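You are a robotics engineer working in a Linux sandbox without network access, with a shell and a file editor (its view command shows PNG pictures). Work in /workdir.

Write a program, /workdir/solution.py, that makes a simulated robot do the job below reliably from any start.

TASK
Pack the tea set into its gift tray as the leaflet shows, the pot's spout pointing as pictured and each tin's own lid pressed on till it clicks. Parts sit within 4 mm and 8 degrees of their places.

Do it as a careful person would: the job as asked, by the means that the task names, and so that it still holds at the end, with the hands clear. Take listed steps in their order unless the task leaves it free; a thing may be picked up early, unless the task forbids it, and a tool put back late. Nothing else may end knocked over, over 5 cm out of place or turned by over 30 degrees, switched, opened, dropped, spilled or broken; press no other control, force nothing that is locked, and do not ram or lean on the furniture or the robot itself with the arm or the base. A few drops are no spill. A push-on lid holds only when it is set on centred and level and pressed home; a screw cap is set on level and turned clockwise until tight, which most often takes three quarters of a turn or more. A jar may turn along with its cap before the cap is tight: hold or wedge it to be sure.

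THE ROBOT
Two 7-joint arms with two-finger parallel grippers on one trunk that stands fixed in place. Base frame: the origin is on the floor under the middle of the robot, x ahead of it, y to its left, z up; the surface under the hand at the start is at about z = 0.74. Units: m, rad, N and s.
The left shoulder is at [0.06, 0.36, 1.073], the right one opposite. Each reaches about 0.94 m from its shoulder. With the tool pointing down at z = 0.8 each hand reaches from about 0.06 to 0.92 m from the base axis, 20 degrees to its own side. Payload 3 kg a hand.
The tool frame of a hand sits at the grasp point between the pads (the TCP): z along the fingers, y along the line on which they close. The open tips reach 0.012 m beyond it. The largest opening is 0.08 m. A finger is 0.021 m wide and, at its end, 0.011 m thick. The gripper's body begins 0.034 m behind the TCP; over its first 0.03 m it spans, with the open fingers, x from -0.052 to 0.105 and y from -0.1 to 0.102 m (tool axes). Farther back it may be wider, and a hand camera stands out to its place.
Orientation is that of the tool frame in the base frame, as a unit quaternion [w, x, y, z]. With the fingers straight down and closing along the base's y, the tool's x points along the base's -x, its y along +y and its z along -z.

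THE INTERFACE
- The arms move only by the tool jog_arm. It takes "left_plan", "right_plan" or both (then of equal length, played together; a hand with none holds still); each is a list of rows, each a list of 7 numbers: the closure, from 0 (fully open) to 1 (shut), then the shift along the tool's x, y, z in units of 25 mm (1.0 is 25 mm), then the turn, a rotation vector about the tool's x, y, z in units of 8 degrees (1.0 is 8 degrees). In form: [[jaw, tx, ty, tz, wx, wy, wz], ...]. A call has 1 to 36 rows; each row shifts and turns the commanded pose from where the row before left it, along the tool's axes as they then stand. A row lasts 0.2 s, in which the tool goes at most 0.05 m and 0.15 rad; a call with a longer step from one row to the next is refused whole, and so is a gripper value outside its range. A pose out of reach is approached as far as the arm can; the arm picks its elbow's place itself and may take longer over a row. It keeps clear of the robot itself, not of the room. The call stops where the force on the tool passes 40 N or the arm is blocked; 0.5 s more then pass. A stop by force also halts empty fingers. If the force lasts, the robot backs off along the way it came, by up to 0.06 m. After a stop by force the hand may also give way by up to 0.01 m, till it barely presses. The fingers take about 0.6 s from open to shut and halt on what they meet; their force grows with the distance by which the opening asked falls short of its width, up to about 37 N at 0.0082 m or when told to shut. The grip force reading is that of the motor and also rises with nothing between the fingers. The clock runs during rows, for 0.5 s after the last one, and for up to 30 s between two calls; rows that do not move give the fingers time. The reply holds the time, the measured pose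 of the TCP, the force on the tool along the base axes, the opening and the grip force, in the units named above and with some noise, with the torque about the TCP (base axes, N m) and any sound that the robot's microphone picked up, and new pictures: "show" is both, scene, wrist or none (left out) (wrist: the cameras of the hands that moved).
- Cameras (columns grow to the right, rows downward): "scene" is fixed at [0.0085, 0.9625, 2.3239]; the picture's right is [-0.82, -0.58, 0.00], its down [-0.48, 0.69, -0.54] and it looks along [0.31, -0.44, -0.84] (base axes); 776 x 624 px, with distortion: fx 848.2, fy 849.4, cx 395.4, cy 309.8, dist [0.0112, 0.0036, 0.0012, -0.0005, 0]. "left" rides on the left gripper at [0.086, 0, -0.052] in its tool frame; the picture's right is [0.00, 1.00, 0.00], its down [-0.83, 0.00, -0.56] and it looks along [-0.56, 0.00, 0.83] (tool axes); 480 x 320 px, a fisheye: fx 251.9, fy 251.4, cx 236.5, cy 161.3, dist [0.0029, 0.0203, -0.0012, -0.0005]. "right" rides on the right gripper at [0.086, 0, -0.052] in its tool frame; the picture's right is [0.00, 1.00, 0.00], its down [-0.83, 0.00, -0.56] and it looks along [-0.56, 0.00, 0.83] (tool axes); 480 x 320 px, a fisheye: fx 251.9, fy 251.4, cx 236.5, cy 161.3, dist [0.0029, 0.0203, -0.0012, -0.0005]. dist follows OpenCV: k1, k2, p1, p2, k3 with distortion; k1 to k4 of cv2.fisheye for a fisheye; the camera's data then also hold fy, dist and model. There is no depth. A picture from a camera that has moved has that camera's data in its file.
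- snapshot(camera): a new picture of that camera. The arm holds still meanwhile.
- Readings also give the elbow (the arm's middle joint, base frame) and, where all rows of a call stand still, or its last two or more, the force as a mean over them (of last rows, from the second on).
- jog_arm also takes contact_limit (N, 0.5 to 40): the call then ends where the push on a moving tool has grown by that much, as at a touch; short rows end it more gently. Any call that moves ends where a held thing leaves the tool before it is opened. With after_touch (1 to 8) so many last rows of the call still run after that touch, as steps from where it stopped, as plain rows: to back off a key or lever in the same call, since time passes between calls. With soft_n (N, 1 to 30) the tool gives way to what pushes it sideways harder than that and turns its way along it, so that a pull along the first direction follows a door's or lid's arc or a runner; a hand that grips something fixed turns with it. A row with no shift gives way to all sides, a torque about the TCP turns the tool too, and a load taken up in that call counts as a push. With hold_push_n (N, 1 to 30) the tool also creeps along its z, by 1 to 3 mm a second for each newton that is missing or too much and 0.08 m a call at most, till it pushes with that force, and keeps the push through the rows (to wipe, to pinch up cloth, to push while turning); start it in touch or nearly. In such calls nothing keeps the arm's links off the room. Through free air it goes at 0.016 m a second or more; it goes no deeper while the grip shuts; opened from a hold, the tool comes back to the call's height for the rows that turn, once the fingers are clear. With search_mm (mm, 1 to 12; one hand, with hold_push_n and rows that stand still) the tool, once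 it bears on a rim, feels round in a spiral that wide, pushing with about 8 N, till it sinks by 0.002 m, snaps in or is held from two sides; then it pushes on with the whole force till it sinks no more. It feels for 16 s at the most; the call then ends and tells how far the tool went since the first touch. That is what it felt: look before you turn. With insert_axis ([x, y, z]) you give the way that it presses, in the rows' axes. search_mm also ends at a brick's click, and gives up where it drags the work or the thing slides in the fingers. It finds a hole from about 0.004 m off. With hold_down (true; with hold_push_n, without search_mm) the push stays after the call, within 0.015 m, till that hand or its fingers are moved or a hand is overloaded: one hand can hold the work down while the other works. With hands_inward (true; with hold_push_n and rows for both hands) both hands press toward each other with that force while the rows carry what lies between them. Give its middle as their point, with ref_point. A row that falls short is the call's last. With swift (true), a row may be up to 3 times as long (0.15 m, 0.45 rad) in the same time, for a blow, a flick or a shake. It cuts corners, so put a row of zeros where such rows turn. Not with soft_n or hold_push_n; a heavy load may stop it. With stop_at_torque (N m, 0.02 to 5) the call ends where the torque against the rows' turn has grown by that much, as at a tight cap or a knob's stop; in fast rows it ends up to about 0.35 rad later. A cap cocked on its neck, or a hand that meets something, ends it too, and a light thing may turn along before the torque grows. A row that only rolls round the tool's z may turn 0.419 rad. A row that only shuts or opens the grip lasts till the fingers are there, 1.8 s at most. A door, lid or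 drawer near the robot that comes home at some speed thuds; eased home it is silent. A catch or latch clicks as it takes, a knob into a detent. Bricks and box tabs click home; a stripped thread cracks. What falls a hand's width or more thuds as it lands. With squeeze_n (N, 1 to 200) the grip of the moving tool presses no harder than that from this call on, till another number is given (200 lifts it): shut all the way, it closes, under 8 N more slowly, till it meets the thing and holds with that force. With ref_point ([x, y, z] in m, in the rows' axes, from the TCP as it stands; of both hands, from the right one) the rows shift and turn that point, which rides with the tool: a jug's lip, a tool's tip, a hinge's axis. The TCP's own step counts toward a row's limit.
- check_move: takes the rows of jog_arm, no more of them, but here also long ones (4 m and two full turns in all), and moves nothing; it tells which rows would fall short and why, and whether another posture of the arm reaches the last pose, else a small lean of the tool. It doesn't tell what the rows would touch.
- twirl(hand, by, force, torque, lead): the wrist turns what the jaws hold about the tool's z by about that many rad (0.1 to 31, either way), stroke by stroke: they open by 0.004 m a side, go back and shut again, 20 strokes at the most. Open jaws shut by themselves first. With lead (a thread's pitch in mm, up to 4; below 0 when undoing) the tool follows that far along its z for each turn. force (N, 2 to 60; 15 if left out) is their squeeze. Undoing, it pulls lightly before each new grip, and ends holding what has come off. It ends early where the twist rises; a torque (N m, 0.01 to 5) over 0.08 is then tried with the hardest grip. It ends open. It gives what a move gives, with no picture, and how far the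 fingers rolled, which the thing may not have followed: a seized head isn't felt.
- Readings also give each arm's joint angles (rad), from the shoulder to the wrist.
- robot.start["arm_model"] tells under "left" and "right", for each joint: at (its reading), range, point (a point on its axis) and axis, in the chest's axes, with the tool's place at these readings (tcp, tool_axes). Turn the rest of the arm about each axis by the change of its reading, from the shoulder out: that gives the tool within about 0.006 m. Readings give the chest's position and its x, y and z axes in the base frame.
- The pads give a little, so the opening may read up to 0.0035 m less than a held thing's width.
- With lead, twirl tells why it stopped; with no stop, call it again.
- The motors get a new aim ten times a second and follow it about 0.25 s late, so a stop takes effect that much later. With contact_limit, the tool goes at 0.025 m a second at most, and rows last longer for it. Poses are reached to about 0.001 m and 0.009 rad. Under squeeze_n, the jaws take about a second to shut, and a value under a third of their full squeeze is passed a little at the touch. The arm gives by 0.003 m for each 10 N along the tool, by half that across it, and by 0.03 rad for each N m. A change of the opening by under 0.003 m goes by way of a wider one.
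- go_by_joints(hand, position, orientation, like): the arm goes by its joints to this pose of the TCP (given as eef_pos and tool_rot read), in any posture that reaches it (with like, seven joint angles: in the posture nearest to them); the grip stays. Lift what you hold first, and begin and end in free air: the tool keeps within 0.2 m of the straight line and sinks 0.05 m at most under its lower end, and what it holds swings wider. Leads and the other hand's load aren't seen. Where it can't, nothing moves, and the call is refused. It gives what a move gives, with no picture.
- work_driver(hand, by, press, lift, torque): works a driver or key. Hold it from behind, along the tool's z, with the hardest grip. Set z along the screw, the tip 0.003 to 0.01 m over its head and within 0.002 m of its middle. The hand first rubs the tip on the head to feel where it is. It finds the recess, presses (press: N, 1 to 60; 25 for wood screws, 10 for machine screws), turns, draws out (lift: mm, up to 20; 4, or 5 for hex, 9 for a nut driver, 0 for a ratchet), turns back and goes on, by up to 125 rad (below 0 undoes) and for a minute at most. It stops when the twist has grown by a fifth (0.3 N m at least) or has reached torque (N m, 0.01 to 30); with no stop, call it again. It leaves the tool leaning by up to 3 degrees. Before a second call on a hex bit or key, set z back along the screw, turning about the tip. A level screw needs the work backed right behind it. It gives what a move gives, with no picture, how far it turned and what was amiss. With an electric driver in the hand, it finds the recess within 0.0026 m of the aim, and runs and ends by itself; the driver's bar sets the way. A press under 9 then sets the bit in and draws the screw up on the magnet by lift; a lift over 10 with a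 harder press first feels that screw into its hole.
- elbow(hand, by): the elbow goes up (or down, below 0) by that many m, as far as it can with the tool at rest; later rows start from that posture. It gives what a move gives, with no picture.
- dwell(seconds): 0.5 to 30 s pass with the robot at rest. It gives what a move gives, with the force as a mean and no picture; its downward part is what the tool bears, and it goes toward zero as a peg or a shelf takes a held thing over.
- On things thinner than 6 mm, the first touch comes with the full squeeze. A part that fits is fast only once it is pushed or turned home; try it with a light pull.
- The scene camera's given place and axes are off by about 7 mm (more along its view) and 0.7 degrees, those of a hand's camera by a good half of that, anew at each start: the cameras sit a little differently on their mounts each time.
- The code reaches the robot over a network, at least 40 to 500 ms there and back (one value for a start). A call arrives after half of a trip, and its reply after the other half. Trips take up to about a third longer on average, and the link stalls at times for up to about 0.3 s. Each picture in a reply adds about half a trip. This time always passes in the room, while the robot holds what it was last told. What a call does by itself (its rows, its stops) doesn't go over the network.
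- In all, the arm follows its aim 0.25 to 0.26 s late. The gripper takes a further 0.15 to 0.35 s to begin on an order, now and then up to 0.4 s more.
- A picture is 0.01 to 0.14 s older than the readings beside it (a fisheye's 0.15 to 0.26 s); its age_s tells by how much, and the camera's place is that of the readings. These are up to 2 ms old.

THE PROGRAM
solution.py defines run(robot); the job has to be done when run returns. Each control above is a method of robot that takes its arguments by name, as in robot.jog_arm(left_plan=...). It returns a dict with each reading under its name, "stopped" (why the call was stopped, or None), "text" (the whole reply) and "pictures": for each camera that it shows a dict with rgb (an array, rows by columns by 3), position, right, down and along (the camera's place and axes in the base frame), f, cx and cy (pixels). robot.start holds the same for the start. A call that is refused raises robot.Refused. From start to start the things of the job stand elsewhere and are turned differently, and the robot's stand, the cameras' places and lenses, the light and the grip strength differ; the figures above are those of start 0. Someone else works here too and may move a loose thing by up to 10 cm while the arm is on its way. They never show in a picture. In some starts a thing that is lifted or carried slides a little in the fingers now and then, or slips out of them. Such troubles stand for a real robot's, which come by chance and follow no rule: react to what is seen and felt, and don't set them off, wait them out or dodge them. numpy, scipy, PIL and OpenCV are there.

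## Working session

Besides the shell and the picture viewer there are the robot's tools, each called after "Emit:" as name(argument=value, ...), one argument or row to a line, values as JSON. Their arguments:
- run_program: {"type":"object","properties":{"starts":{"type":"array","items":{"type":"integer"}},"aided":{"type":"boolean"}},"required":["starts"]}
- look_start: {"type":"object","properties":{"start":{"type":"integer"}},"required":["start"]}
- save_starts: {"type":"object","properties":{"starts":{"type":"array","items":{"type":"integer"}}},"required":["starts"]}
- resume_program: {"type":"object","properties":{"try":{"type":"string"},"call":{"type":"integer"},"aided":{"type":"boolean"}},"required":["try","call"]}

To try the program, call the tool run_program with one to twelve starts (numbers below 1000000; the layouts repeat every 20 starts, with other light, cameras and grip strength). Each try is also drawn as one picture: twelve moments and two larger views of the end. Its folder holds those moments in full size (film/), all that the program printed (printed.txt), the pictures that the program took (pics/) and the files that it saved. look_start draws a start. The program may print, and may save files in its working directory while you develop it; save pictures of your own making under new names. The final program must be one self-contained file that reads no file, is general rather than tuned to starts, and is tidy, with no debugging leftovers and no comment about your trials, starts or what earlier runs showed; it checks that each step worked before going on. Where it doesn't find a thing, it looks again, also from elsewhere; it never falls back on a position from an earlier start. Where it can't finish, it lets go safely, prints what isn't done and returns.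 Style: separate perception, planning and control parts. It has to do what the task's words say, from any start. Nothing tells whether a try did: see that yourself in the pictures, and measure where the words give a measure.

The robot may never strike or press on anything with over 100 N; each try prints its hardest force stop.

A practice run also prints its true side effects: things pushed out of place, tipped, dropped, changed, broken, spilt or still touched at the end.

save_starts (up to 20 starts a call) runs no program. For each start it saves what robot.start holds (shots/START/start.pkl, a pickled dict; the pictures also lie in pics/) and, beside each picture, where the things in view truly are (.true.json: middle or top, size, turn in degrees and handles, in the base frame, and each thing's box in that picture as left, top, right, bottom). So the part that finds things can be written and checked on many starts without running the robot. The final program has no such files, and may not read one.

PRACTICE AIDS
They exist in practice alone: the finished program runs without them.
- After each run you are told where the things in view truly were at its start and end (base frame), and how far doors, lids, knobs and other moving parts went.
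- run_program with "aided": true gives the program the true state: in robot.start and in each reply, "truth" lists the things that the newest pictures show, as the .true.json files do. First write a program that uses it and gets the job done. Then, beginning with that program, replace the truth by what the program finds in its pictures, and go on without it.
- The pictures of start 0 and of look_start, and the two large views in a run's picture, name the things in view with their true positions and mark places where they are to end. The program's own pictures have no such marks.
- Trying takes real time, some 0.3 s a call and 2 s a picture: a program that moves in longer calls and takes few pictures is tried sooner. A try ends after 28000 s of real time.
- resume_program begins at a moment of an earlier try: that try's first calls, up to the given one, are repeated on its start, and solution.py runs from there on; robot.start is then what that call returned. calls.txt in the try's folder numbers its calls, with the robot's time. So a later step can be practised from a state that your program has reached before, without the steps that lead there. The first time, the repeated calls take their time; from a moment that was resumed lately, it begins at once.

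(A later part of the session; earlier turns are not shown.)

```bash
cd /workdir && cat src/20_shapes.py src/25_set.py src/37_leaflet.py; cat dev_tail.py; cat rl.py; cat ed.py
```

```text
# ======================================================================================
# Perception: solid models
# ======================================================================================

@dataclass
class Patch:
    """A grid of surface points (mm) with their outward normals and their materials."""
    points: np.ndarray
    normals: np.ndarray
    materials: np.ndarray

    def __post_init__(self):
        self.materials = np.broadcast_to(self.materials, self.points.shape[:2]).astype(object)


@dataclass
class Seam:
    """Points (mm) where a material ends, the surface's normals there, and the directions out of the material."""
    points: np.ndarray
    normals: np.ndarray
    across: np.ndarray
    material: str


def resampled(outline, spacing=2.0, sharp=40.0):
    """Points along a 2D outline, its normals to the right, and the number of each point's segment.

    Normals blend across gentle bends; a sharp corner is listed once for each of its sides.
    """
    outline = np.asarray(outline, float)
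    steps = np.diff(outline, axis=0)
    flat = unit(steps) @ [[0, -1], [1, 0]]
    points, normals, segments = [], [], []
    for i, step in enumerate(steps):
        ends = [unit(flat[i] + flat[j]) if 0 <= j < len(flat) and angle_between(flat[i], flat[j]) < sharp
                else flat[i] for j in (i - 1, i + 1)]
        for t in np.linspace(0, 1, 1 + int(np.ceil(np.linalg.norm(step) / spacing))):
            point, normal = outline[i] + t * step, unit((1 - t) * ends[0] + t * ends[1])
            if t > 0 or not normals or not np.allclose(normal, normals[-1]):
                points.append(point)
                normals.append(normal)
                segments.append(i)
    return np.array(points), np.array(normals), segments


def lathe(*sections, sides=48):
    """A body of revolution from (material, [(radius, height), ...]) sections that join end to end."""
    outline = [point for _, points in sections for point in points]
    materials = [material for material, points in sections for _ in points][1:]
    points, normals, segments = resampled(outline)
    angles = np.linspace(0, 2 * np.pi, sides + 1)

    def spun(rz):
        return np.stack(np.broadcast_arrays(rz[:, :1] * np.cos(angles), rz[:, :1] * np.sin(angles), rz[:, 1:]), -1)
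    return Patch(spun(points), spun(normals), [[materials[i]] for i in segments])


def tube(material, path, heading=0.0):
    """A round limb along (reach, height, radius) points in the upright plane of that heading."""
    path = np.asarray(path, float)
    run = np.r_[0, np.cumsum(np.linalg.norm(np.diff(path[:, :2], axis=0), axis=1))]
    stops = np.linspace(0, run[-1], 2 + int(run[-1] / 1.5))
    reach, height, radius = (np.interp(stops, run, column) for column in path.T)
    spine = np.stack([reach, 0 * reach, height], -1)
    along = unit(np.gradient(spine, axis=0))
    angles = np.linspace(0, 2 * np.pi, 13)[:, None]
    normals = np.cos(angles) * [0, 1, 0] + np.sin(angles) * np.cross(along, [0, 1, 0])[:, None]
    points = spine[:, None] + radius[:, None, None] * normals
    points = np.concatenate([points, points[-1:], spine[-1] + 0 * points[-1:]])
    normals = np.concatenate([normals, along[-1] + 0 * normals[:2]])
    return Patch(points @ turn("z", heading).T, normals @ turn("z", heading).T, material)


def channel(material, outline, length):
    """A bar along x with that (y, z) cross-section."""
    section, across, _ = resampled(outline, spacing=3.0)
    xs = length / 2 * np.r_[-1, np.linspace(-1, 1, 28), 1]
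    points = np.stack(np.broadcast_arrays(xs, section[:, :1], section[:, 1:]), -1)
    normals = np.stack(np.broadcast_arrays(0 * xs, across[:, :1], across[:, 1:]), -1)
    normals[:, 0], normals[:, -1] = (-1, 0, 0), (1, 0, 0)
    return Patch(points, normals, material)


def with_lip(patch, start, reach, width):
    """The vessel with a pouring lip drawn out towards -x above the height 'start'."""
    x, y, z = np.moveaxis(patch.points, -1, 0)
    share = np.clip((z - start) / (z.max() - start), 0, 1) ** 2 * np.exp(-(np.degrees(np.arctan2(y, -x)) / width) ** 2)
    points = patch.points + share[..., None] * reach * unit(patch.points * [1, 1, 0])
    around = unit(np.gradient(points, axis=1))
    normals = unit(patch.normals - around * (patch.normals * around).sum(-1, keepdims=True))
    return Patch(points, normals, patch.materials)


class Shape:
    """A part's surface, in a frame with the origin under its foot and z along its axis.

    'grips' lists where the pads may bear, the best first: the height, and how far beyond the TCP that lies (mm).
    'period' is the turn about z after which it looks the same again, or None if it is round.
    'is_tin' tells that it bears labels, and that it may also be gripped by its two ends.
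    """

    def __init__(self, patches, grips, period=None, seams=(), is_tin=False):
        self.grips, self.period, self.seams, self.is_tin = np.array(grips) * MM, period, seams, is_tin
        self.points = np.concatenate([p.points.reshape(-1, 3) for p in patches]) * MM
        self.normals = np.concatenate([p.normals.reshape(-1, 3) for p in patches])
        self.materials = np.array([MATERIAL_INDEX[name] for p in patches for name in p.materials.ravel()])
        self.height = self.points[:, 2].max()
        self.centre = UP * self.height / 2
        self.reach = np.linalg.norm(self.points - self.centre, axis=1).max()
        self.long = self.reach > 3 * self.height
        self.links = self._links(patches)
        self._fill(patches)
        cells = np.round(self.points / (3 * MM) + self.normals * 0.3).astype(int)
        self.sparse = np.unique(cells, axis=0, return_index=True)[1]
        self.sparse = self.sparse[np.argsort(self.sparse * 0.618034 % 1)]
        self.cloud = self.points[self.sparse]
        self.hull = np.unique(ConvexHull(self.cloud[:300]).equations.round(5), axis=0)

    @staticmethod
    def _links(patches):
        """Index pairs of neighbouring grid points."""
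        links, first = [], 0
        for patch in patches:
            rows, columns = patch.points.shape[:2]
            index = first + np.arange(rows * columns).reshape(rows, columns)
            links += [np.c_[index[:-1].ravel(), index[1:].ravel()], np.c_[index[:, :-1].ravel(), index[:, 1:].ravel()]]
            first += index.size
        return np.concatenate(links).T

    def _fill(self, patches):
        """Marks the 1 mm cells that the surface runs through."""
        self.corner = np.floor(self.points.min(0) / MM) - 2
        self.cells = np.zeros((np.ceil(self.points.max(0) / MM) - self.corner + 3).astype(int), bool)
        for patch in patches:
            fine = cv2.resize(patch.points, None, fx=7, fy=5, interpolation=cv2.INTER_LINEAR)
            self.cells[tuple(np.round(fine.reshape(-1, 3) - self.corner).astype(int).T)] = True

    def blocks(self, points, eye):
        """Whether the surface lies between each point and the eye (all in the shape's frame)."""
        rays = unit(eye - points)
        nearest = ((self.centre - points) * rays).sum(1)
        first = np.maximum(nearest - self.reach, 0)
        steps = np.arange(0, 2 * self.reach / MM, 1.2, dtype=np.float32)
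        start = ((points + rays * first[:, None]) / MM - self.corner + 0.5).astype(np.float32)
        index = 0
        for axis, size in enumerate(self.cells.shape):
            along = start[:, axis, None] + rays[:, axis, None].astype(np.float32) * steps
            index = index * size + np.clip(along.astype(np.int32), 0, size - 1)
        return self.cells.ravel()[index].any(1)

    def outline(self, eye):
        """The visible contour: its points, their outward directions across the line of sight, and materials."""
        facing = (self.normals * (eye - self.points)).sum(1)
        front = facing > 0
        a, b = self.links[:, front[self.links[0]] != front[self.links[1]]]
        t = (facing[a] / (facing[a] - facing[b]))[:, None]
        points = self.points[a] * (1 - t) + self.points[b] * t
        directions = unit(self.normals[a] * (1 - t) + self.normals[b] * t)
        materials, normals = self.materials[np.where(front[a], a, b)], directions
        for seam in self.seams:
            sight = unit(eye - seam.points * MM)
            seen = (sight * seam.normals).sum(1) > 0.25
            points = np.r_[points, seam.points[seen] * MM]
            directions = np.r_[directions, unit(np.cross(sight, np.cross(seam.across, seam.normals)))[seen]]
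            normals = np.r_[normals, seam.normals[seen]]
            materials = np.r_[materials, np.full(seen.sum(), MATERIAL_INDEX[seam.material])]
        seen = ~self.blocks(points + 1.3 * MM * normals, eye)
        return points[seen], directions[seen], materials[seen]

    def face(self, eye, count=200):
        """A sample of the visible surface points and their materials."""
        index = self.sparse[(self.normals[self.sparse] * unit(eye - self.cloud)).sum(1) > 0.3][:count]
        index = index[~self.blocks(self.points[index] + 1.3 * MM * self.normals[index], eye)]
        return self.points[index], self.materials[index]


def radial(degrees):
    angles = np.radians(degrees)
    return np.stack([np.cos(angles), np.sin(angles), 0 * angles], -1)


TIN_RADIUS, LABEL_SPAN = 18.4, 41  # mm, and degrees to either side of the tin's y axis


def tin_shape(colour, closed=False):
    """A coloured can with a bare neck and two opposite labels, which have the colour of the neck."""
    neck = [(colour, [(16.9, 35)]), ("steel", [(16.9, 42.6), (15.9, 44), (0, 44)])]
    lid = [(colour, [(18.6, 36.5), (18.6, 48.1), (17.5, 49.2), (0, 49.2)])]
    body = lathe((colour, [(0, 0), (17.7, 0), (TIN_RADIUS, 0.7), (TIN_RADIUS, 35)]), *(lid if closed else neck))
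    x, y, z = np.moveaxis(body.points, -1, 0)
    body.materials[(abs(y) > abs(x) * 1.1) & (z > 13) & (z < 31.5)] = "steel"
    ring = radial(np.arange(0, 360, 5))
    sides = np.repeat(radial(np.array([90, 90, 270, 270]) + LABEL_SPAN * np.array([-1, 1, -1, 1])), 7, axis=0)
    away = np.cross(UP, sides) * np.repeat([-1, 1, -1, 1], 7)[:, None]
    seams = [Seam(TIN_RADIUS * sides + np.tile(np.linspace(15, 29.5, 7), 4)[:, None] * UP, sides, away, "steel")]
    if not closed:
        seams.append(Seam(16.9 * ring + 35 * UP, ring + UP, np.tile(UP, (len(ring), 1)), colour))
    return Shape([body], grips=[(28, 5), (31, 0), (28, 8), (14, 7)], period=180, seams=seams, is_tin=True)


def tin_lid_shape(colour):
    body = lathe((colour, [(0, 11.2), (17.2, 11.2), (17.2, 0), (18.6, 0), (18.6, 11.6), (17.5, 12.7), (0, 12.7)]))
    return Shape([body], grips=[(8, 7), (9, 9), (5, 8)])


def cup_shape(colour):
    body = lathe((colour, [(0, 0), (11.2, 0), (11.5, 3), (15.3, 7), (18.9, 13), (21.3, 22), (22, 26), (23.3, 31.5),
                           (22.7, 32.8), (21, 32.8), (19.9, 31.6), (18.5, 22), (16.5, 13), (11, 6), (0, 4.5)]))
    return Shape([body], grips=[(30, 1), (27, 5), (22, 6)])


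def pot_shape():
    body = lathe(("clay", [(0, 0), (16.4, 0), (20.9, 5), (25, 12), (27.3, 20), (26.6, 29), (23.1, 36.7), (16.9, 42.4),
                           (15.4, 42.4)]), ("hollow", [(15.4, 40), (25, 24), (14, 3), (0, 3)]))
    spout = tube("clay", [(27, 20.2, 4.9), (36.8, 26.4, 4.5), (40.6, 34, 3.7), (46.4, 40.4, 2.9)], 180)
    handle = tube("clay", [(25, 34.5, 2.5), (35, 34.4, 2.5), (42.6, 32, 2.5), (44.6, 26.5, 2.5), (41.5, 21.9, 2.5),
                           (35, 19.1, 2.5), (27, 17.5, 2.5)])
    return Shape([body, spout, handle], grips=[(24, 4)], period=360)


def pot_lid_shape():
    body = lathe(("clay", [(0, 0), (13.5, 0), (13.5, 7), (18.9, 7), (18.9, 8.6), (13, 12), (5.2, 14.6), (5.6, 24),
                           (4.6, 25), (0, 25)]))
    return Shape([body], grips=[(19, 9), (21, 9), (8, 8)])


def jug_shape():
    body = lathe(("cream", [(0, 0), (16.1, 0), (18.7, 5), (21.5, 13), (22.9, 23), (21.4, 33), (19.9, 42), (21.1, 50.7),
                            (20.5, 51.7), (18.7, 51.7), (18.1, 50.7), (17.8, 44), (20, 22), (13, 4), (0, 3)]), sides=72)
    return Shape([with_lip(body, start=42, reach=3.7, width=17)], grips=[(26, 5), (32, 4)], period=360)


def tortoise_shape():
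    body = lathe(("brown", [(0, 0), (18.2, 0), (18.2, 13.2), (9, 13.2), (9, 17.3), (13.5, 17.3), (13.5, 21), (11.1, 26),
                            (6.3, 30), (0, 31.7)]))
    head = tube("brown", [(11, 18.7, 4), (17.7, 24.4, 2.9)], -90)
    legs = [tube("brown", [(10, 17.1, 2.4), (17.2, 13.7, 2.4)], heading) for heading in (43, 137, -43, -137)]
    return Shape([body, head, *legs], grips=[(20, 8), (21, 9), (8, 8)], period=360)


def scoop_shape():
    half = [(4.3, 0), (9.8, 3.5), (12, 8), (12.9, 12.6), (10.1, 12.6), (9.3, 8), (7.5, 4.5), (3, 2.5)]
    body = channel("bamboo", [(0, 0), *half, *[(-y, z) for y, z in reversed(half)], (0, 0)], 108)
    return Shape([body], grips=[(11.5, 7), (6, 8)], period=180)



# ======================================================================================
# The job as the leaflet shows it
# ======================================================================================

@dataclass(eq=False)
class Part(Solid):
    name: str = ""
    seat: np.ndarray = None  # its pose when packed, in the frame of the tray or of its base
    base: Solid = None  # the part that it is the lid of
    joined: Shape = None  # for a lid that clicks on: the shape that it and its base then make together
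    packed: bool = False

    @property
    def clicks(self):
        return self.joined is not None


def leaflet_parts():
    """The parts in the order of the leaflet's steps. Their shapes' axes are drawn parallel to the tray's."""
    def in_pocket(name, shape, pocket):
        x, y, _ = POCKETS[pocket]
        return Part(shape, name=name, seat=pose_of(position=(x * MM, y * MM, -POCKET_DEPTH)))

    def lid_of(base, shape, height, joined=None):
        return Part(shape, name=f"lid of the {base.name}", seat=pose_of(position=height * MM * UP), base=base,
                    joined=joined)

    pot = in_pocket("pot", pot_shape(), "pot")
    colours = ("red", "green", "black")
    tins = [in_pocket(f"{colour} tin", tin_shape(colour), f"tin {i + 1}") for i, colour in enumerate(colours)]
    lids = [lid_of(tin, tin_lid_shape(colour), 36.5, tin_shape(colour, closed=True))
            for tin, colour in zip(tins, colours)]
    glazes = {"green": cup_shape("celadon"), "white": cup_shape("white"), "blue": cup_shape("blue")}
    cups = [in_pocket(f"cup {i + 1} ({glaze})", glazes[glaze], f"cup {i + 1}")
            for i, glaze in enumerate(("green", "white", "blue", "blue", "white", "green"))]
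    scoop = Part(scoop_shape(), name="scoop", seat=pose_of(position=(SLOT[0] * MM, SLOT[1] * MM, -SLOT_DEPTH)))
    return [pot, lid_of(pot, pot_lid_shape(), 36.5), in_pocket("jug", jug_shape(), "jug"), *tins, *lids,
            scoop, in_pocket("tortoise", tortoise_shape(), "tortoise"), *cups]


# ---- development logging (not part of the final program)
import pickle, time, traceback
LOG=dict(views=[],events=[],text=[]); SHEET=[]; T0=time.time(); DEV={}
TN={'pot':'small clay pot','lid of the pot':'small clay pot lid','jug':'cream sharing jug','scoop':'bamboo leaf scoop','tortoise':'clay tortoise',**{f'{c} tin':f'small {c} tin' for c in('red','green','black')},**{f'lid of the {c} tin':f'{c} tin lid' for c in('red','green','black')}}
def tname(p): return TN.get(p.name) or p.name.split('(')[1][:-1]+' tasting cup'
def short(p): return p.name.replace('lid of the ','L-').replace(' tin','T').replace(' ','')[:8]
def say(*a): LOG['text'].append('%4.0f '%(time.time()-T0)+' '.join(map(str,a)))
def mm(v): return '('+','.join('%.1f'%x for x in np.ravel(v)/MM)+')'
def vs_truth(p,pose,view):
    tt=[t for t in (getattr(view,'truth',None) or []) if t['name']==tname(p)]
    if not tt or pose is None: return ''
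    m=apply(pose,p.shape.centre); t=min(tt,key=lambda t:np.linalg.norm(m-t['centre']))
    return 'err%s tilt %.0f/%.0f'%(mm(m-t['centre']),tilt_of(pose),t.get('tilt',0))+(' yaw %.0f'%wrapped(heading_of(pose[:3,0])-t['yaw'],p.shape.period) if p.shape.period else '')
def crop(v,solids,point,label,half=.05,size=200):
    c=v.project(point); r=half*v.focal[0]/np.linalg.norm(v.eye-point); k=size/2/r
    M=np.array([[k,0,size/2-k*c[0]],[0,k,size/2-k*c[1]]])
    im=np.clip(cv2.warpAffine(v.balanced*130,M,(size,size),flags=cv2.INTER_CUBIC),0,255).astype(np.uint8)
    for s in solids:
        if s.pose is None: continue
        p=s.shape.outline(apply(inverse(s.pose),v.eye))[0]
        for a in (v.project(apply(s.pose,p))@M[:,:2].T+M[:,2])[::2]: cv2.circle(im,tuple(int(round(x)) for x in a),0,(0,255,255),-1)
    cv2.putText(im,label,(2,12),0,.42,(255,255,0),1); SHEET.append(im)
def state(sc): return dict(tray=sc.tray,names=[p.name for p in sc.parts],poses=[p.pose for p in sc.parts],packed=[p.packed for p in sc.parts])
def wrap(cls,name):
    def deco(f):
        old=getattr(cls,name); setattr(cls,name,lambda self,*a,**k:f(old,self,*a,**k))
    return deco
@wrap(Arm,'look')
def _(old,self):
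    r=self._call(self.robot.snapshot,camera=self.hand); pic=r['pictures'][self.hand]; v=View(pic,self.camera,self.width); v.truth=r.get('truth'); v.id=len(LOG['views']); DEV['view']=v
    LOG['views'].append(dict(pic={**pic,'rgb':cv2.imencode('.png',np.asarray(pic['rgb']))[1]},hand=self.hand,width=self.width,truth=v.truth,pose=self.pose)); return v
@wrap(Arm,'_call')
def _(old,self,control,**o):
    try: r=old(self,control,**o)
    except Setback as e: say('   REFUSED',e); raise
    o={k:v for k,v in o.items() if 'plan' not in k}
    if r.get('heard') or 'hold_push_n' in o or (r.get('stopped') and 'as much as' not in r['stopped']): say('   reply',o,r.get('stopped'),'heard',r.get('heard'),'F',self.reading('force'),'at',mm(self.pose[:3,3]),'w %.1f'%(self.width/MM))
    if r.get('truth'):
        for t in r['truth']:
            if 'cup' not in t['name']:
                c=DEV.setdefault('seen',{}).get(t['name']); DEV['seen'][t['name']]=np.array(t['centre']); m=DEV['packer'].carried or DEV.get('last'); DEV['last']=m
                if c is not None and np.linalg.norm(c-t['centre'])>.005 and not (m and tname(m.part)==t['name']): say('   TRUTH moved',t['name'],c,t['centre'])
    LOG.setdefault('joints',[]).append((time.time()-T0,r.get('clock'),self.hand,self.pose,self.reading('joint angles'),self.reading('elbow'),self.width))
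    return r
@wrap(Arm,'raise_elbow')
def _(old,self):
    a,j=self.elbow_sway(),self.reading('joint angles'); old(self); say('   elbow',self.hand,'%.2f>%.2f'%(a,self.elbow_sway()),np.round(j,1),np.round(self.reading('joint angles'),1))
@wrap(Arm,'can_follow')
def _(old,self,path):
    ok=old(self,path)
    if not ok:
        try: t=self.robot.check_move(**{f"{self.hand}_plan": self._rows(path,stride=1.0,swivel=1.0)+self._still(1)})['text']
        except Exception as e: t=repr(e)
        say('   CANNOT',self.hand,np.round(self.reading('joint angles'),1),'to',path[-1][:3,3].round(2),'roll %.0f'%self.body.roll(path[-1]),t.replace('\n',' ')[:330])
    return ok
@wrap(Arm,'feel')
def _(old,self,goal,*a,**k):
    t=old(self,goal,*a,**k)
    if t or a[:1]!=(self.GUARDED,): say('   feel touched',t,'miss',mm((self.pose-goal)[:3,3]),'F',self.reading('force'))
    return t
@wrap(Arm,'grip')
def _(old,self,f):
    old(self,f); say('   grip w %.1f f %.1f'%(self.width/MM,self.reading('grasp_force')))
def fitlog(kind):
    def f(old,self,part,views,*a,**k):
        vs=views if isinstance(views,list) else [views]; before=part.pose; st=state(self); r=old(self,part,views,*a,**k); res=part if r is None else r
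        LOG['events'].append(dict(kind=kind,part=self.parts.index(part),views=[v.id for v in vs],state=st,pose=res.pose,score=res.score,args=a,kw=k))
        if kind=='review' and not k.get('thorough') and res.pose is not None and not st['packed'][self.parts.index(part)]: return r
        if kind=='refit' and DEV.get('inreview'): return r
        d=mm(apply(res.pose,part.shape.centre)-apply(before,part.shape.centre)) if res.pose is not None else 'GONE'
        say('  ',kind,short(part),'v%d %.2f moved'%(vs[0].id,res.score),d,'tilt %.0f'%tilt_of(res.pose) if res.pose is not None else '',vs_truth(part,res.pose,vs[0]))
        if len(SHEET)<200: crop(vs[0],[res],apply(before,part.shape.centre),'%s %s %.2f v%d'%(kind[:4],short(part),res.score,vs[0].id))
        return r
    return f
wrap(Scene,'refit')(fitlog('refit')); wrap(Scene,'fit_held')(fitlog('held'))
@wrap(Scene,'review')
def _(old,self,*a,**k):
    DEV['inreview']=1
    try: return old(self,*a,**k)
    finally: DEV['inreview']=0
wrap(Scene,'review')(fitlog('review'))
@wrap(Scene,'examine')
def _(old,self,shape,place,views,but=()):
    st=state(self); r=old(self,shape,place,views,but); p=next(p for p in self.parts if p.shape is shape)
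    LOG['events'].append(dict(kind='examine',part=self.parts.index(p),views=[v.id for v in views],state=st,place=place,but=[self.parts.index(b) for b in but],pose=r.pose,score=r.score))
    if not DEV.get('inreview'): say('   examine',short(p),'v%d'%views[0].id,np.round(place[:2],2),'%.2f'%r.score,'' if r.pose is None else 'tilt %.0f'%tilt_of(r.pose),vs_truth(p,r.pose,views[0]))
    return r
@wrap(Scene,'track_tray')
def _(old,self,views):
    t=self.tray; st=state(self); ok=old(self,views); LOG['events'].append(dict(kind='track',views=[v.id for v in views],state=st,tray=self.tray,ok=ok))
    say('   track v%d'%views[0].id,ok,mm((self.tray-t)[:3,3]),'yaw %.1f'%heading_of(self.tray[:3,0])); return ok
@wrap(Scene,'seated')
def _(old,self,part):
    ok=old(self,part); m=inverse(self.goal(part))@part.pose
    if np.linalg.norm(m[:3,3])<.03: say('   seated',short(part),ok,mm(m[:3,3]),'tilt %.1f yaw %.1f'%(tilt_of(m),wrapped(heading_of(m[:3,0]),part.shape.period or 1)))
    return ok
@wrap(Scout,'survey')
def _(old,self):
    sc=old(self); say('survey',sc.tray[:3,3].round(4),len(LOG['views']),'views;',' '.join('%s %.2f%s'%(short(p),p.score,'' if p.pose is not None and tilt_of(p.pose)<3 else '!' if p.pose is None else ' t%.0f'%tilt_of(p.pose)) for p in sc.parts))
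    LOG['survey']=dict(state(sc),board=sc.board,board_half=sc.board_half,colourful=sc.colourful,leaflet=sc.leaflet); return sc
@wrap(Packer,'attempt')
def _(old,self,f,*a):
    say('==',f.__name__ if f.__name__!='<lambda>' else 'check' if not a else '',*[short(p) if isinstance(p,Part) else np.round(p,2) for p in a]); return old(self,f,*a)
@wrap(Packer,'back_off')
def _(old,self,e):
    say('   SETBACK',type(e).__name__,e); return old(self,e)
@wrap(Arm,'untwist')
def _(old,self):
    j=self.reading('joint angles'); old(self); say('   untwist',self.hand,np.round(j,1),np.round(self.reading('joint angles'),1))
@wrap(Packer,'take')
def _(old,self,m,views):
    a,b=m.part.pose@inverse(m.held),m.target@inverse(m.held)
    say('   move',short(m.part),m.hand,'final' if m.final else 'SPOT '+str(m.target[:2,3].round(2)),'from',m.part.middle[:2].round(2),'pitch %.0f>%.0f head %.0f>%.0f w %.1f gaps'%(*[np.sign(x[2,0])*(180-tilt_of(x)) for x in(a,b)],*[heading_of(-x[:3,0]) for x in(a,b)],m.width/MM),mm(m.gaps))
    return old(self,m,views)
@wrap(Scout,'check_tray')
def _(old,self):
    old(self); say('  ',' '.join('%s %.2f%s'%(short(p),p.score,'' if p.packed else '!') for p in self.scene.parts))
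@wrap(Packer,'run')
def _(old,self):
    DEV['packer']=self; return old(self)
_run=run
def run(robot):
    try: _run(robot)
    except BaseException: print(traceback.format_exc()[-900:]); say(traceback.format_exc())
    p=DEV['packer']; LOG['cameras']={h:(a.camera.mount,a.camera.error,a.camera.grey) for h,a in p.rig.arms.items()}; LOG['start']={k:v for k,v in robot.start.items() if k!='pictures'}
    if p.scene: LOG['end']=state(p.scene)
    DEV['fin']=time.time(); say('end: cpu %.0f s, %d views'%(time.process_time(),len(LOG['views']))); print(LOG['text'][-1])
    open('dev.txt','w').write('\n'.join(LOG['text'])+'\n'); pickle.dump(LOG,open('log.pkl','wb'))
    for k in range(0,len(SHEET),48):
        S=SHEET[k:k+48]; S+=[S[0]*0]*(-len(S)%8); cv2.imwrite('sheet%d.png'%(k//48),np.vstack([np.hstack(S[i:i+8]) for i in range(0,len(S),8)])[...,::-1])
"""run-log helpers"""
import os; os.environ['OMP_NUM_THREADS']='1'; os.environ['OPENBLAS_NUM_THREADS']='1'
import glob,pickle
exec(''.join(open(f).read() for f in sorted(glob.glob('/workdir/src/*.py'))))
np.set_printoptions(precision=2,suppress=True,linewidth=160)
TN={'pot':'small clay pot','lid of the pot':'small clay pot lid','jug':'cream sharing jug','scoop':'bamboo leaf scoop','tortoise':'clay tortoise',**{f'{c} tin':f'small {c} tin' for c in('red','green','black')},**{f'lid of the {c} tin':f'{c} tin lid' for c in('red','green','black')}}
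def tname(p): return TN.get(p.name) or p.name.split('(')[1][:-1]+' tasting cup'
def short(p): return p.name.replace('lid of the ','L-').replace(' tin','T').replace(' ','')[:8]
def mm(v): return '('+','.join('%.1f'%x for x in np.ravel(v)/MM)+')'
PARTS=leaflet_parts()
class Run:
    def __init__(s,name):
        s.name=name; s.L=L=pickle.load(open(f'/workdir/runs/{name}/log.pkl','rb')); s.cams={h:Camera(*c) for h,c in L['cameras'].items()}; s.events=L['events']; s._v={}
    def view(s,i):
        if i not in s._v:
            if len(s._v)>25: s._v.clear()
            d=s.L['views'][i]; pic={**d['pic'],'rgb':cv2.imdecode(d['pic']['rgb'],1)}; v=View(pic,s.cams[d['hand']],d['width']); v.truth=d['truth']; v.id=i; v.hand=d['hand']; s._v[i]=v
        return s._v[i]
    def scene(s,st):
        sc=Scene(np.array(s.L['survey']['tray'])); sv=s.L['survey']; sc.board,sc.board_half,sc.colourful,sc.leaflet=sv['board'],sv['board_half'],sv['colourful'],sv['leaflet']; sc.tray=st['tray']
        import copy
        ps={p.name:copy.copy(p) for p in PARTS}
        for p in ps.values():
            if p.base: p.base=ps[p.base.name]
        sc.parts=list(ps.values())
        for p in list(sc.parts):
            if p.name not in st['names']: sc.join(p)
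        for n,pose,k in zip(st['names'],st['poses'],st['packed']): ps[n].pose,ps[n].packed=pose,k
        return sc
    def ev(s,kind,name=None):
        for e in s.events:
            if e['kind']==kind and (name is None or name in e['state']['names'][e['part']]): yield e
def truth(v,p,near=None):
    tt=[t for t in (v.truth or []) if t['name']==tname(p)]
    if not tt: return None
    near=p.middle if near is None else near
    return min(tt,key=lambda t:np.linalg.norm(near-t['centre']))
def crop(v,solids,point,label='',half=.05,size=300,dots=True):
    c=v.project(point); r=half*v.focal[0]/np.linalg.norm(v.eye-point); k=size/2/r
    M=np.array([[k,0,size/2-k*c[0]],[0,k,size/2-k*c[1]]])
    im=np.clip(cv2.warpAffine(v.rgb/v.camera.grey*130,M,(size,size),flags=cv2.INTER_CUBIC),0,255).astype(np.uint8)
    for s in solids:
        if s.pose is None or not dots: continue
        p=s.shape.outline(apply(inverse(s.pose),v.eye))[0]
        for a in (v.project(apply(s.pose,p))@M[:,:2].T+M[:,2])[::2]: cv2.circle(im,tuple(int(round(x)) for x in a),0,(0,255,255),-1)
    cv2.putText(im,label,(2,12),0,.42,(255,255,0),1); return im
def sheet(ims,name,n=4):
    ims=list(ims)+[ims[0]*0]*(-len(ims)%n); cv2.imwrite('/workdir/v/'+name,np.vstack([np.hstack(ims[i:i+n]) for i in range(0,len(ims),n)])[...,::-1])
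def sub(path, old, new, count=1):
    path=path if path.startswith('/') else '/workdir/'+path
    s=open(path).read()
    assert old in s, (path, old)
    open(path,'w').write(s.replace(old,new,count))
def between(path, a, b, new):
    path=path if path.startswith('/') else '/workdir/'+path
    s=open(path).read(); i=s.index(a); j=s.index(b,i) if b else len(s)
    open(path,'w').write(s[:i]+new+s[j:])
```

```bash
cd /workdir && cat src/70_arm.py src/30_view.py
```

```text
# ======================================================================================
# Control: the arms
# ======================================================================================

class Setback(Exception):
    """A step that did not go as planned; the job goes on from a fresh look."""


class Slipped(Setback):
    pass


class Bumped(Setback):
    pass


class OutOfReach(Setback):
    pass


class TrayMoved(Setback):
    pass


class Arm:
    """Moves one hand along poses and keeps its latest readings."""

    SHIFT_UNIT, TURN_UNIT, MOST_ROWS = 0.025, np.radians(8), 36
    FAST, LADEN, CAREFUL, GUARDED, SLOW, CREEP = 0.045, 0.03, 0.012, 0.005, 0.003, 0.0012  # metres per row

    def __init__(self, robot, hand):
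        self.robot, self.hand = robot, hand
        self.readings = dict(robot.start)
        self.heard = ""
        self.jaw = 0.0
        self.body = Kinematics(robot.start, hand)
        self.camera = Camera(inverse(self.pose) @ given_pose(robot.start["pictures"][hand]))

    def reading(self, name):
        return self.readings[f"{self.hand}_{name}"]

    def _call(self, control, **arguments):
        try:
            reply = control(**arguments)
        except self.robot.Refused as refusal:
            raise OutOfReach(str(refusal)) from refusal
        self.readings.update(reply)
        self.heard += str(reply.get("heard", ""))
        return reply

    @property
    def pose(self):
        w, x, y, z = self.reading("tool_rot")
        return pose_of(Rotation.from_quat([x, y, z, w]).as_matrix(), self.reading("eef_pos"))

    @property
    def width(self):
        return self.reading("grip_width")

    def _rows(self, path, stride, start=None, swivel=0.13):
        rows, here = [], self.pose if start is None else start
        for goal in path:
            rotation, shift = here[:3, :3], goal[:3, 3] - here[:3, 3]
            spin = Rotation.from_matrix(rotation.T @ goal[:3, :3]).as_rotvec()
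            count = int(np.ceil(max(np.linalg.norm(shift) / stride, np.linalg.norm(spin) / swivel) - 1e-6))
            for _ in range(count):
                rows.append([self.jaw, *rotation.T @ shift / count / self.SHIFT_UNIT, *spin / count / self.TURN_UNIT])
                rotation = rotation @ Rotation.from_rotvec(spin / count).as_matrix()
            here = goal
        return [[float(value) for value in row] for row in rows]

    def _still(self, count):
        return [[float(self.jaw), 0.0, 0.0, 0.0, 0.0, 0.0, 0.0]] * count

    def _play(self, rows, **options):
        """Runs the rows. Returns whether they ended at a touch, and raises a Setback on any other stop."""
        for first in range(0, len(rows), self.MOST_ROWS):
            plan = {f"{self.hand}_plan": rows[first:first + self.MOST_ROWS]}
            reason = self._call(self.robot.jog_arm, **plan, **options)["stopped"]
            if reason is None:
                continue
            if "as much as was asked" in reason:
                return True
            raise (Slipped if "left the tool" in reason else Bumped)(reason.split(";")[0])
        return False

    def can_follow(self, path):
        rows = self._rows(path, stride=1.0, swivel=1.0) + self._still(1)
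        try:
            text = self.robot.check_move(**{f"{self.hand}_plan": rows})["text"]
        except self.robot.Refused:
            return False
        return "fall short" not in text

    def follow(self, *legs, settle=2):
        """Moves along legs, each a list of poses with its stride, pausing between them so as to cut no corner."""
        rows, here = [], self.pose
        for path, stride in legs:
            leg, here = self._rows(path, stride, here), path[-1]
            rows += self._still(1 if rows and leg else 0) + leg
        self._play(rows + self._still(settle))
        miss = inverse(here) @ self.pose
        if np.linalg.norm(miss[:3, 3]) > 0.012 or Rotation.from_matrix(miss[:3, :3]).magnitude() > 0.08:
            raise OutOfReach(f"the {self.hand} hand fell short of its aim")

    def settle(self, rows=1):
        self._play(self._still(rows))

    def adjust(self, goal, tolerance=0.8 * MM):
        """Brings the hand to a pose close by, taking up the play of its joints."""
        for _ in range(3):
            miss = inverse(goal) @ self.pose
            if np.linalg.norm(miss[:3, 3]) < tolerance and Rotation.from_matrix(miss[:3, :3]).magnitude() < 0.015:
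                return
            self.follow(([goal], self.CAREFUL), settle=1)

    def feel(self, goal, stride=CREEP, force=3.0):
        """Moves slowly towards a pose; tells whether it touched something on the way."""
        return self._play(self._rows([goal], stride), contact_limit=force)

    def open_to(self, width, wait=False):
        self.jaw = float(np.clip(1 - width / OPENING, 0, 1))
        if wait:
            self._play(self._still(3))

    def grip(self, force):
        self.jaw = 1.0
        self._play(self._still(3), squeeze_n=force)

    def push(self, force):
        """Presses along the fingers with that force."""
        self._play(self._still(10), hold_push_n=force)

    def rise(self, by, stride=CAREFUL):
        self.follow(([shifted(self.pose, by * UP)], stride))

    def elbow_sway(self):
        """How far the elbow stands beside the upright plane through the shoulder and the wrist."""
        wrist = apply(self.pose, np.array([0, 0, -0.21])) - self.body.shoulder
        return abs(unit(np.cross(UP, wrist)) @ (self.reading("elbow") - self.body.shoulder))

    def raise_elbow(self):
        self._call(self.robot.elbow, hand=self.hand, by=0.3)

    def twisted(self):
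        """Whether the upper arm has turned over, as it may when it passes through the upright."""
        return abs(self.reading("joint angles")[2]) > 1.3

    def untwist(self):
        """Goes by the joints to the resting pose, in the plain posture."""
        rest = self.body.rest
        x, y, z, w = Rotation.from_matrix(rest[:3, :3]).as_quat().tolist()
        self._call(self.robot.go_by_joints, hand=self.hand, position=rest[:3, 3].tolist(), orientation=[w, x, y, z],
                   like=self.body.plain_posture(rest[None])[0].tolist())

    def look(self):
        reply = self._call(self.robot.snapshot, camera=self.hand)
        return View(reply["pictures"][self.hand], self.camera, self.width)


def poses_of(legs):
    return [pose for path, _ in legs for pose in path]


class Rig:
    """Both arms: one works over the table while the other waits at the side."""

    def __init__(self, robot):
        self.arms = {hand: Arm(robot, hand) for hand in HANDS}
        self.out = set(HANDS)
        self.arm = self.arms["left"]
        self.scene = None

    def use(self, hand):
        for other in self.out - {hand}:
            self.park(other)
        self.arm, self.out = self.arms[hand], {hand}
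        return self.arm

    def park(self, hand, move=None):
        """Takes a hand to its resting pose at the side, and the arm to its plain posture."""
        arm = self.arm = self.arms[hand]
        try:
            arm.follow(*self.route(arm.body.rest, move), settle=0)
        except OutOfReach:
            if arm.pose[2, 3] < arm.body.rest[2, 3] - 0.08:
                raise
            arm.untwist()
        if arm.twisted():
            arm.untwist()

    def terrain(self, but=()):
        return Terrain(self.scene, self.scene.known(but))

    def route(self, goal, move=None, start=None):
        """The legs of a free way to a pose, for the empty hand or for one that carries out a move."""
        arm = self.arm
        start = arm.pose if start is None else start
        if self.scene is None:
            return [(arm.body.glide(start, goal), arm.FAST)]
        load = apply(move.held, move.part.shape.cloud[:300]) if move else None
        up, across, down = self.terrain([move.part] if move else []).route(arm.body, start, goal, arm.width, load)
        return [(up, arm.CAREFUL), (across, arm.LADEN if move else arm.FAST), (down, arm.CAREFUL)]

    def way_to(self, goal, move=None, onward=()):
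        """A route that the arm is known to be able to follow, and to follow on from through some further poses."""
        arm = self.arm
        if arm.elbow_sway() > 0.1:
            arm.raise_elbow()
        for last_try in (not arm.twisted(), True):
            legs = self.route(goal, move)
            if arm.can_follow([*poses_of(legs), *onward]):
                return legs
            if last_try:
                raise OutOfReach(f"the {arm.hand} hand has no way to {goal[:3, 3].round(2)}")
            self.park(arm.hand, move)

    def approach(self, goal, move=None, onward=()):
        """Travels to a pose close above things, feeling its way on the last stretch down."""
        self.arm.follow(*self.way_to(goal, move, onward)[:-1], settle=0)
        if self.arm.pose[2, 3] > goal[2, 3] + 3 * MM and self.arm.feel(goal, self.arm.GUARDED, force=5):
            raise Bumped("the hand met something on its way down")
        self.arm.settle()

    def look_at(self, point, distance, heading, pitch):
        """A view of a point, with the hand as much higher or as much more aslant as it needs; None if out of reach."""
        arm, mount = self.arm, self.arm.camera.mount
        rotation = attitude(heading, pitch)
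        pose = pose_of(rotation, point - rotation @ (mount[:3, 3] + distance * mount[:3, 2]))
        sideways = radial(arm.body.bearing(point) + 90)
        poses = np.array([nudged(pose, np.r_[0, 0, 0, np.radians(lean) * sideways], point)
                          for lean in (0, 10, -10, 20, -20, 30, -30, 40)])
        if self.scene:
            poses[:, 2, 3] += np.maximum(self.terrain().rise(poses, OPENING), 0)
        if arm.jaw < 1:
            arm.open_to(OPENING)
        for pose in poses[arm.body.solve(poses) > 0.08][:2]:
            with suppress(OutOfReach):
                arm.follow(*self.way_to(pose))
                return arm.look()
        return None

# ======================================================================================
# Perception: cameras
# ======================================================================================

OPENING = 0.08
PALM_BOXES = MM * np.array([  # lowest and highest corner in the tool frame
    [(-35, -102, -46), (35, 102, -34)],
    [(-53, -102, -120), (53, 102, -46)],
    [(-53, -53, -260), (53, 53, -120)],
    [(68, -20, -85), (96, 20, -44)],
    [(96, -20, -95), (115, 20, -56)]])
FINGER_BOXES = MM * np.array([  # the same, with y counted from the face of the pad
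    [(-10.5, 0, -7), (10.5, 11.5, 12)],
    [(-10.5, 3, -20), (10.5, 20, -7)],
    [(-10.5, 5, -34), (10.5, 27, -20)]])


def finger_boxes(width):
    boxes = FINGER_BOXES + [0, width / 2, 0]
    return np.concatenate([boxes, np.sort(boxes * [1, -1, 1], axis=1)])


def corners_of(boxes):
    picks = np.array(list(itertools.product((0, 1), repeat=3)))
    return boxes[:, picks, np.arange(3)]


def given_pose(picture):
    axes = np.array([picture["right"], picture["down"], picture["along"]], float).T
    return pose_of(Rotation.from_matrix(axes).as_matrix(), picture["position"])


def sample(image, pixels):
    """Bilinear samples of an image at an array of (column, row) places."""
    pixels = np.asarray(pixels, np.float32)
    flat = pixels.reshape(-1, 2)
    rows = np.resize(flat, (len(flat) // 1000 + 1, 1000, 2) if len(flat) > 1000 else (1, max(len(flat), 1), 2))
    values = cv2.remap(image, rows, None, cv2.INTER_LINEAR, borderMode=cv2.BORDER_REPLICATE)
    return values.reshape(-1, *image.shape[2:])[:len(flat)].reshape(*pixels.shape[:-1], *image.shape[2:])


@dataclass
class Camera:
    """A hand camera: its nominal mount, the mount's measured error and the colour it gives the grey board."""
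    mount: np.ndarray
    error: np.ndarray = field(default_factory=lambda: np.eye(4))
    grey: np.ndarray = field(default_factory=lambda: np.full(3, 115.0))


class View:
    """One picture of a hand camera."""

    def __init__(self, picture, camera, width):
        self.camera = camera
        self.rgb = np.asarray(picture["rgb"])[..., :3]
        self.given = given_pose(picture)
        self.tool = self.given @ inverse(camera.mount)
        self.focal = np.array([picture["f"], picture["fy"]], float)
        self.middle = np.array([picture["cx"], picture["cy"]], float)
        self.distortion = np.r_[np.asarray(picture["dist"], float)[3::-1], 1]
        self.smooth = cv2.GaussianBlur(self.rgb.astype(np.float32), (0, 0), 0.7)
        self.width = width
        self.update_mask()

    @property
    def pose(self):
        return self.given @ self.camera.error

    @property
    def eye(self):
        return self.pose[:3, 3]

    @cached_property
    def balanced(self):
        return self.smooth / self.camera.grey.astype(np.float32)

    @cached_property
    def wine(self):
        """How wine-red each pixel is, in light or in shade."""
        return np.log(self.smooth + 5) @ np.float32([1, -2, 1])

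    @cached_property
    def shares(self):
        return material_shares(self.balanced)

    def share(self, materials, pixels):
        """How likely (0 to 1) the pixels in each row show that row's material."""
        result = np.zeros(pixels.shape[:-1], np.float32)
        for material in np.unique(materials):
            result[materials == material] = sample(self.shares[material], pixels[materials == material]) / 255
        return result

    def project(self, points):
        local = apply(inverse(self.pose), points)
        radius = np.hypot(local[..., 0], local[..., 1]) + 1e-12
        angle = np.arctan2(radius, local[..., 2])
        scale = angle * np.polyval(self.distortion, angle ** 2) / radius
        return local[..., :2] * scale[..., None] * self.focal + self.middle

    def update_mask(self):
        """Marks the pixels that the robot's own hand leaves clear."""
        clear = np.zeros(self.rgb.shape[:2], np.uint8)
        clear[2:-2, 2:-2] = 1
        margin = np.array([[-1.5, -0.5, -1.5], [1.5, 0.5, 1.5]]) * MM
        for corners in corners_of(finger_boxes(self.width) + margin):
            hull = cv2.convexHull(self.project(apply(self.tool, corners)).astype(np.int32))
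            cv2.fillConvexPoly(clear, hull, 0)
        brim = self.project(apply(self.tool, np.linspace([0.02, -0.11, -0.031], [0.02, 0.11, -0.031], 30)))
        below = [[brim[-1, 0], 2 * clear.shape[0]], [brim[0, 0], 2 * clear.shape[0]]]
        cv2.fillPoly(clear, [np.r_[brim, below].astype(np.int32)], 0)
        self.clear = clear

    def sees(self, pixels):
        return sample(self.clear, pixels) > 0

    def across(self, points, directions):
        """The points' pixels, the image directions of their 3D directions, and pixels per metre along those."""
        pixels = self.project(points)
        step = self.project(points + directions * MM) - pixels
        return pixels, unit(step), np.linalg.norm(step, axis=1) / MM


class Plan:
    """A level grid of square cells, onto which pictures are laid as if seen from straight above."""

    def __init__(self, centre, half_size, cell):
        self.cell = cell
        self.corner = np.asarray(centre[:2]) - half_size
        xs, ys = (self.corner[i] + np.arange(0, 2 * half_size[i], cell) for i in (0, 1))
        self.xy = np.stack(np.meshgrid(xs, ys, indexing="ij"), -1)
        self.shape = self.xy.shape[:2]

    def index(self, points):
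        cells = np.round((points[..., :2] - self.corner) / self.cell).astype(int)
        return np.clip(cells[..., 0], 0, self.shape[0] - 1), np.clip(cells[..., 1], 0, self.shape[1] - 1)

    def lay(self, view, height):
        """Each cell's pixel in the view, and a weight that favours steep, close and unhidden sight."""
        points = np.dstack([self.xy, np.full(self.shape, height)]).astype(np.float32)
        pixels = view.project(points).astype(np.float32)
        steepness = (view.eye[2] - height) ** 2 / ((view.eye - points) ** 2).sum(-1)
        return pixels, (cv2.remap(view.clear, pixels, None, cv2.INTER_NEAREST) * steepness ** 2).astype(np.float32)

    def mosaic(self, views, images, height):
        """The weighted mean of one image per view, and the summed weight."""
        total, weights = 0, 0
        for view, image in zip(views, images):
            pixels, weight = self.lay(view, height)
            total = total + sample(image, pixels).reshape(*self.shape, -1) * weight[..., None]
            weights = weights + weight
        return total / (weights[..., None] + 1e-6), weights


def edge_offsets(strength, steps, spread):
    """For each row of edge strengths along a search line: the best edge's place, and its strength."""
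    best = (strength * np.exp(-0.5 * (steps / spread) ** 2)).argmax(1)
    peak = strength[np.arange(len(best)), best]
    weight = np.clip(strength - 0.7 * peak[:, None], 0, None) * (abs(steps - steps[best, None]) < 1.4)
    return (weight @ steps) / (weight.sum(1) + 1e-9), peak


def profiles(image, pixels, normals, reach):
    """The change of an image over 2 px, every half pixel along each normal, and the places of those."""
    steps = np.arange(-np.ceil(reach) - 1, np.ceil(reach) + 1.1, 0.5)
    values = sample(image, pixels[:, None] + steps[:, None] * normals[:, None])
    return values[:, 4:] - values[:, :-4], steps[2:-2]


def robust_step(jacobian, offsets, weights, scale, stiffness, pull=0.0):
    """Weighted least squares that discounts outliers, with a prior given by its stiffness matrix and its pull."""
    step = np.zeros(jacobian.shape[1])
    for _ in range(5):
        weight = weights / (1 + ((offsets - jacobian @ step) / scale) ** 2)
        normal = jacobian.T @ (jacobian * weight[:, None]) + stiffness
        step = np.linalg.solve(normal, jacobian.T @ (weight * offsets) + pull)
    return step
```

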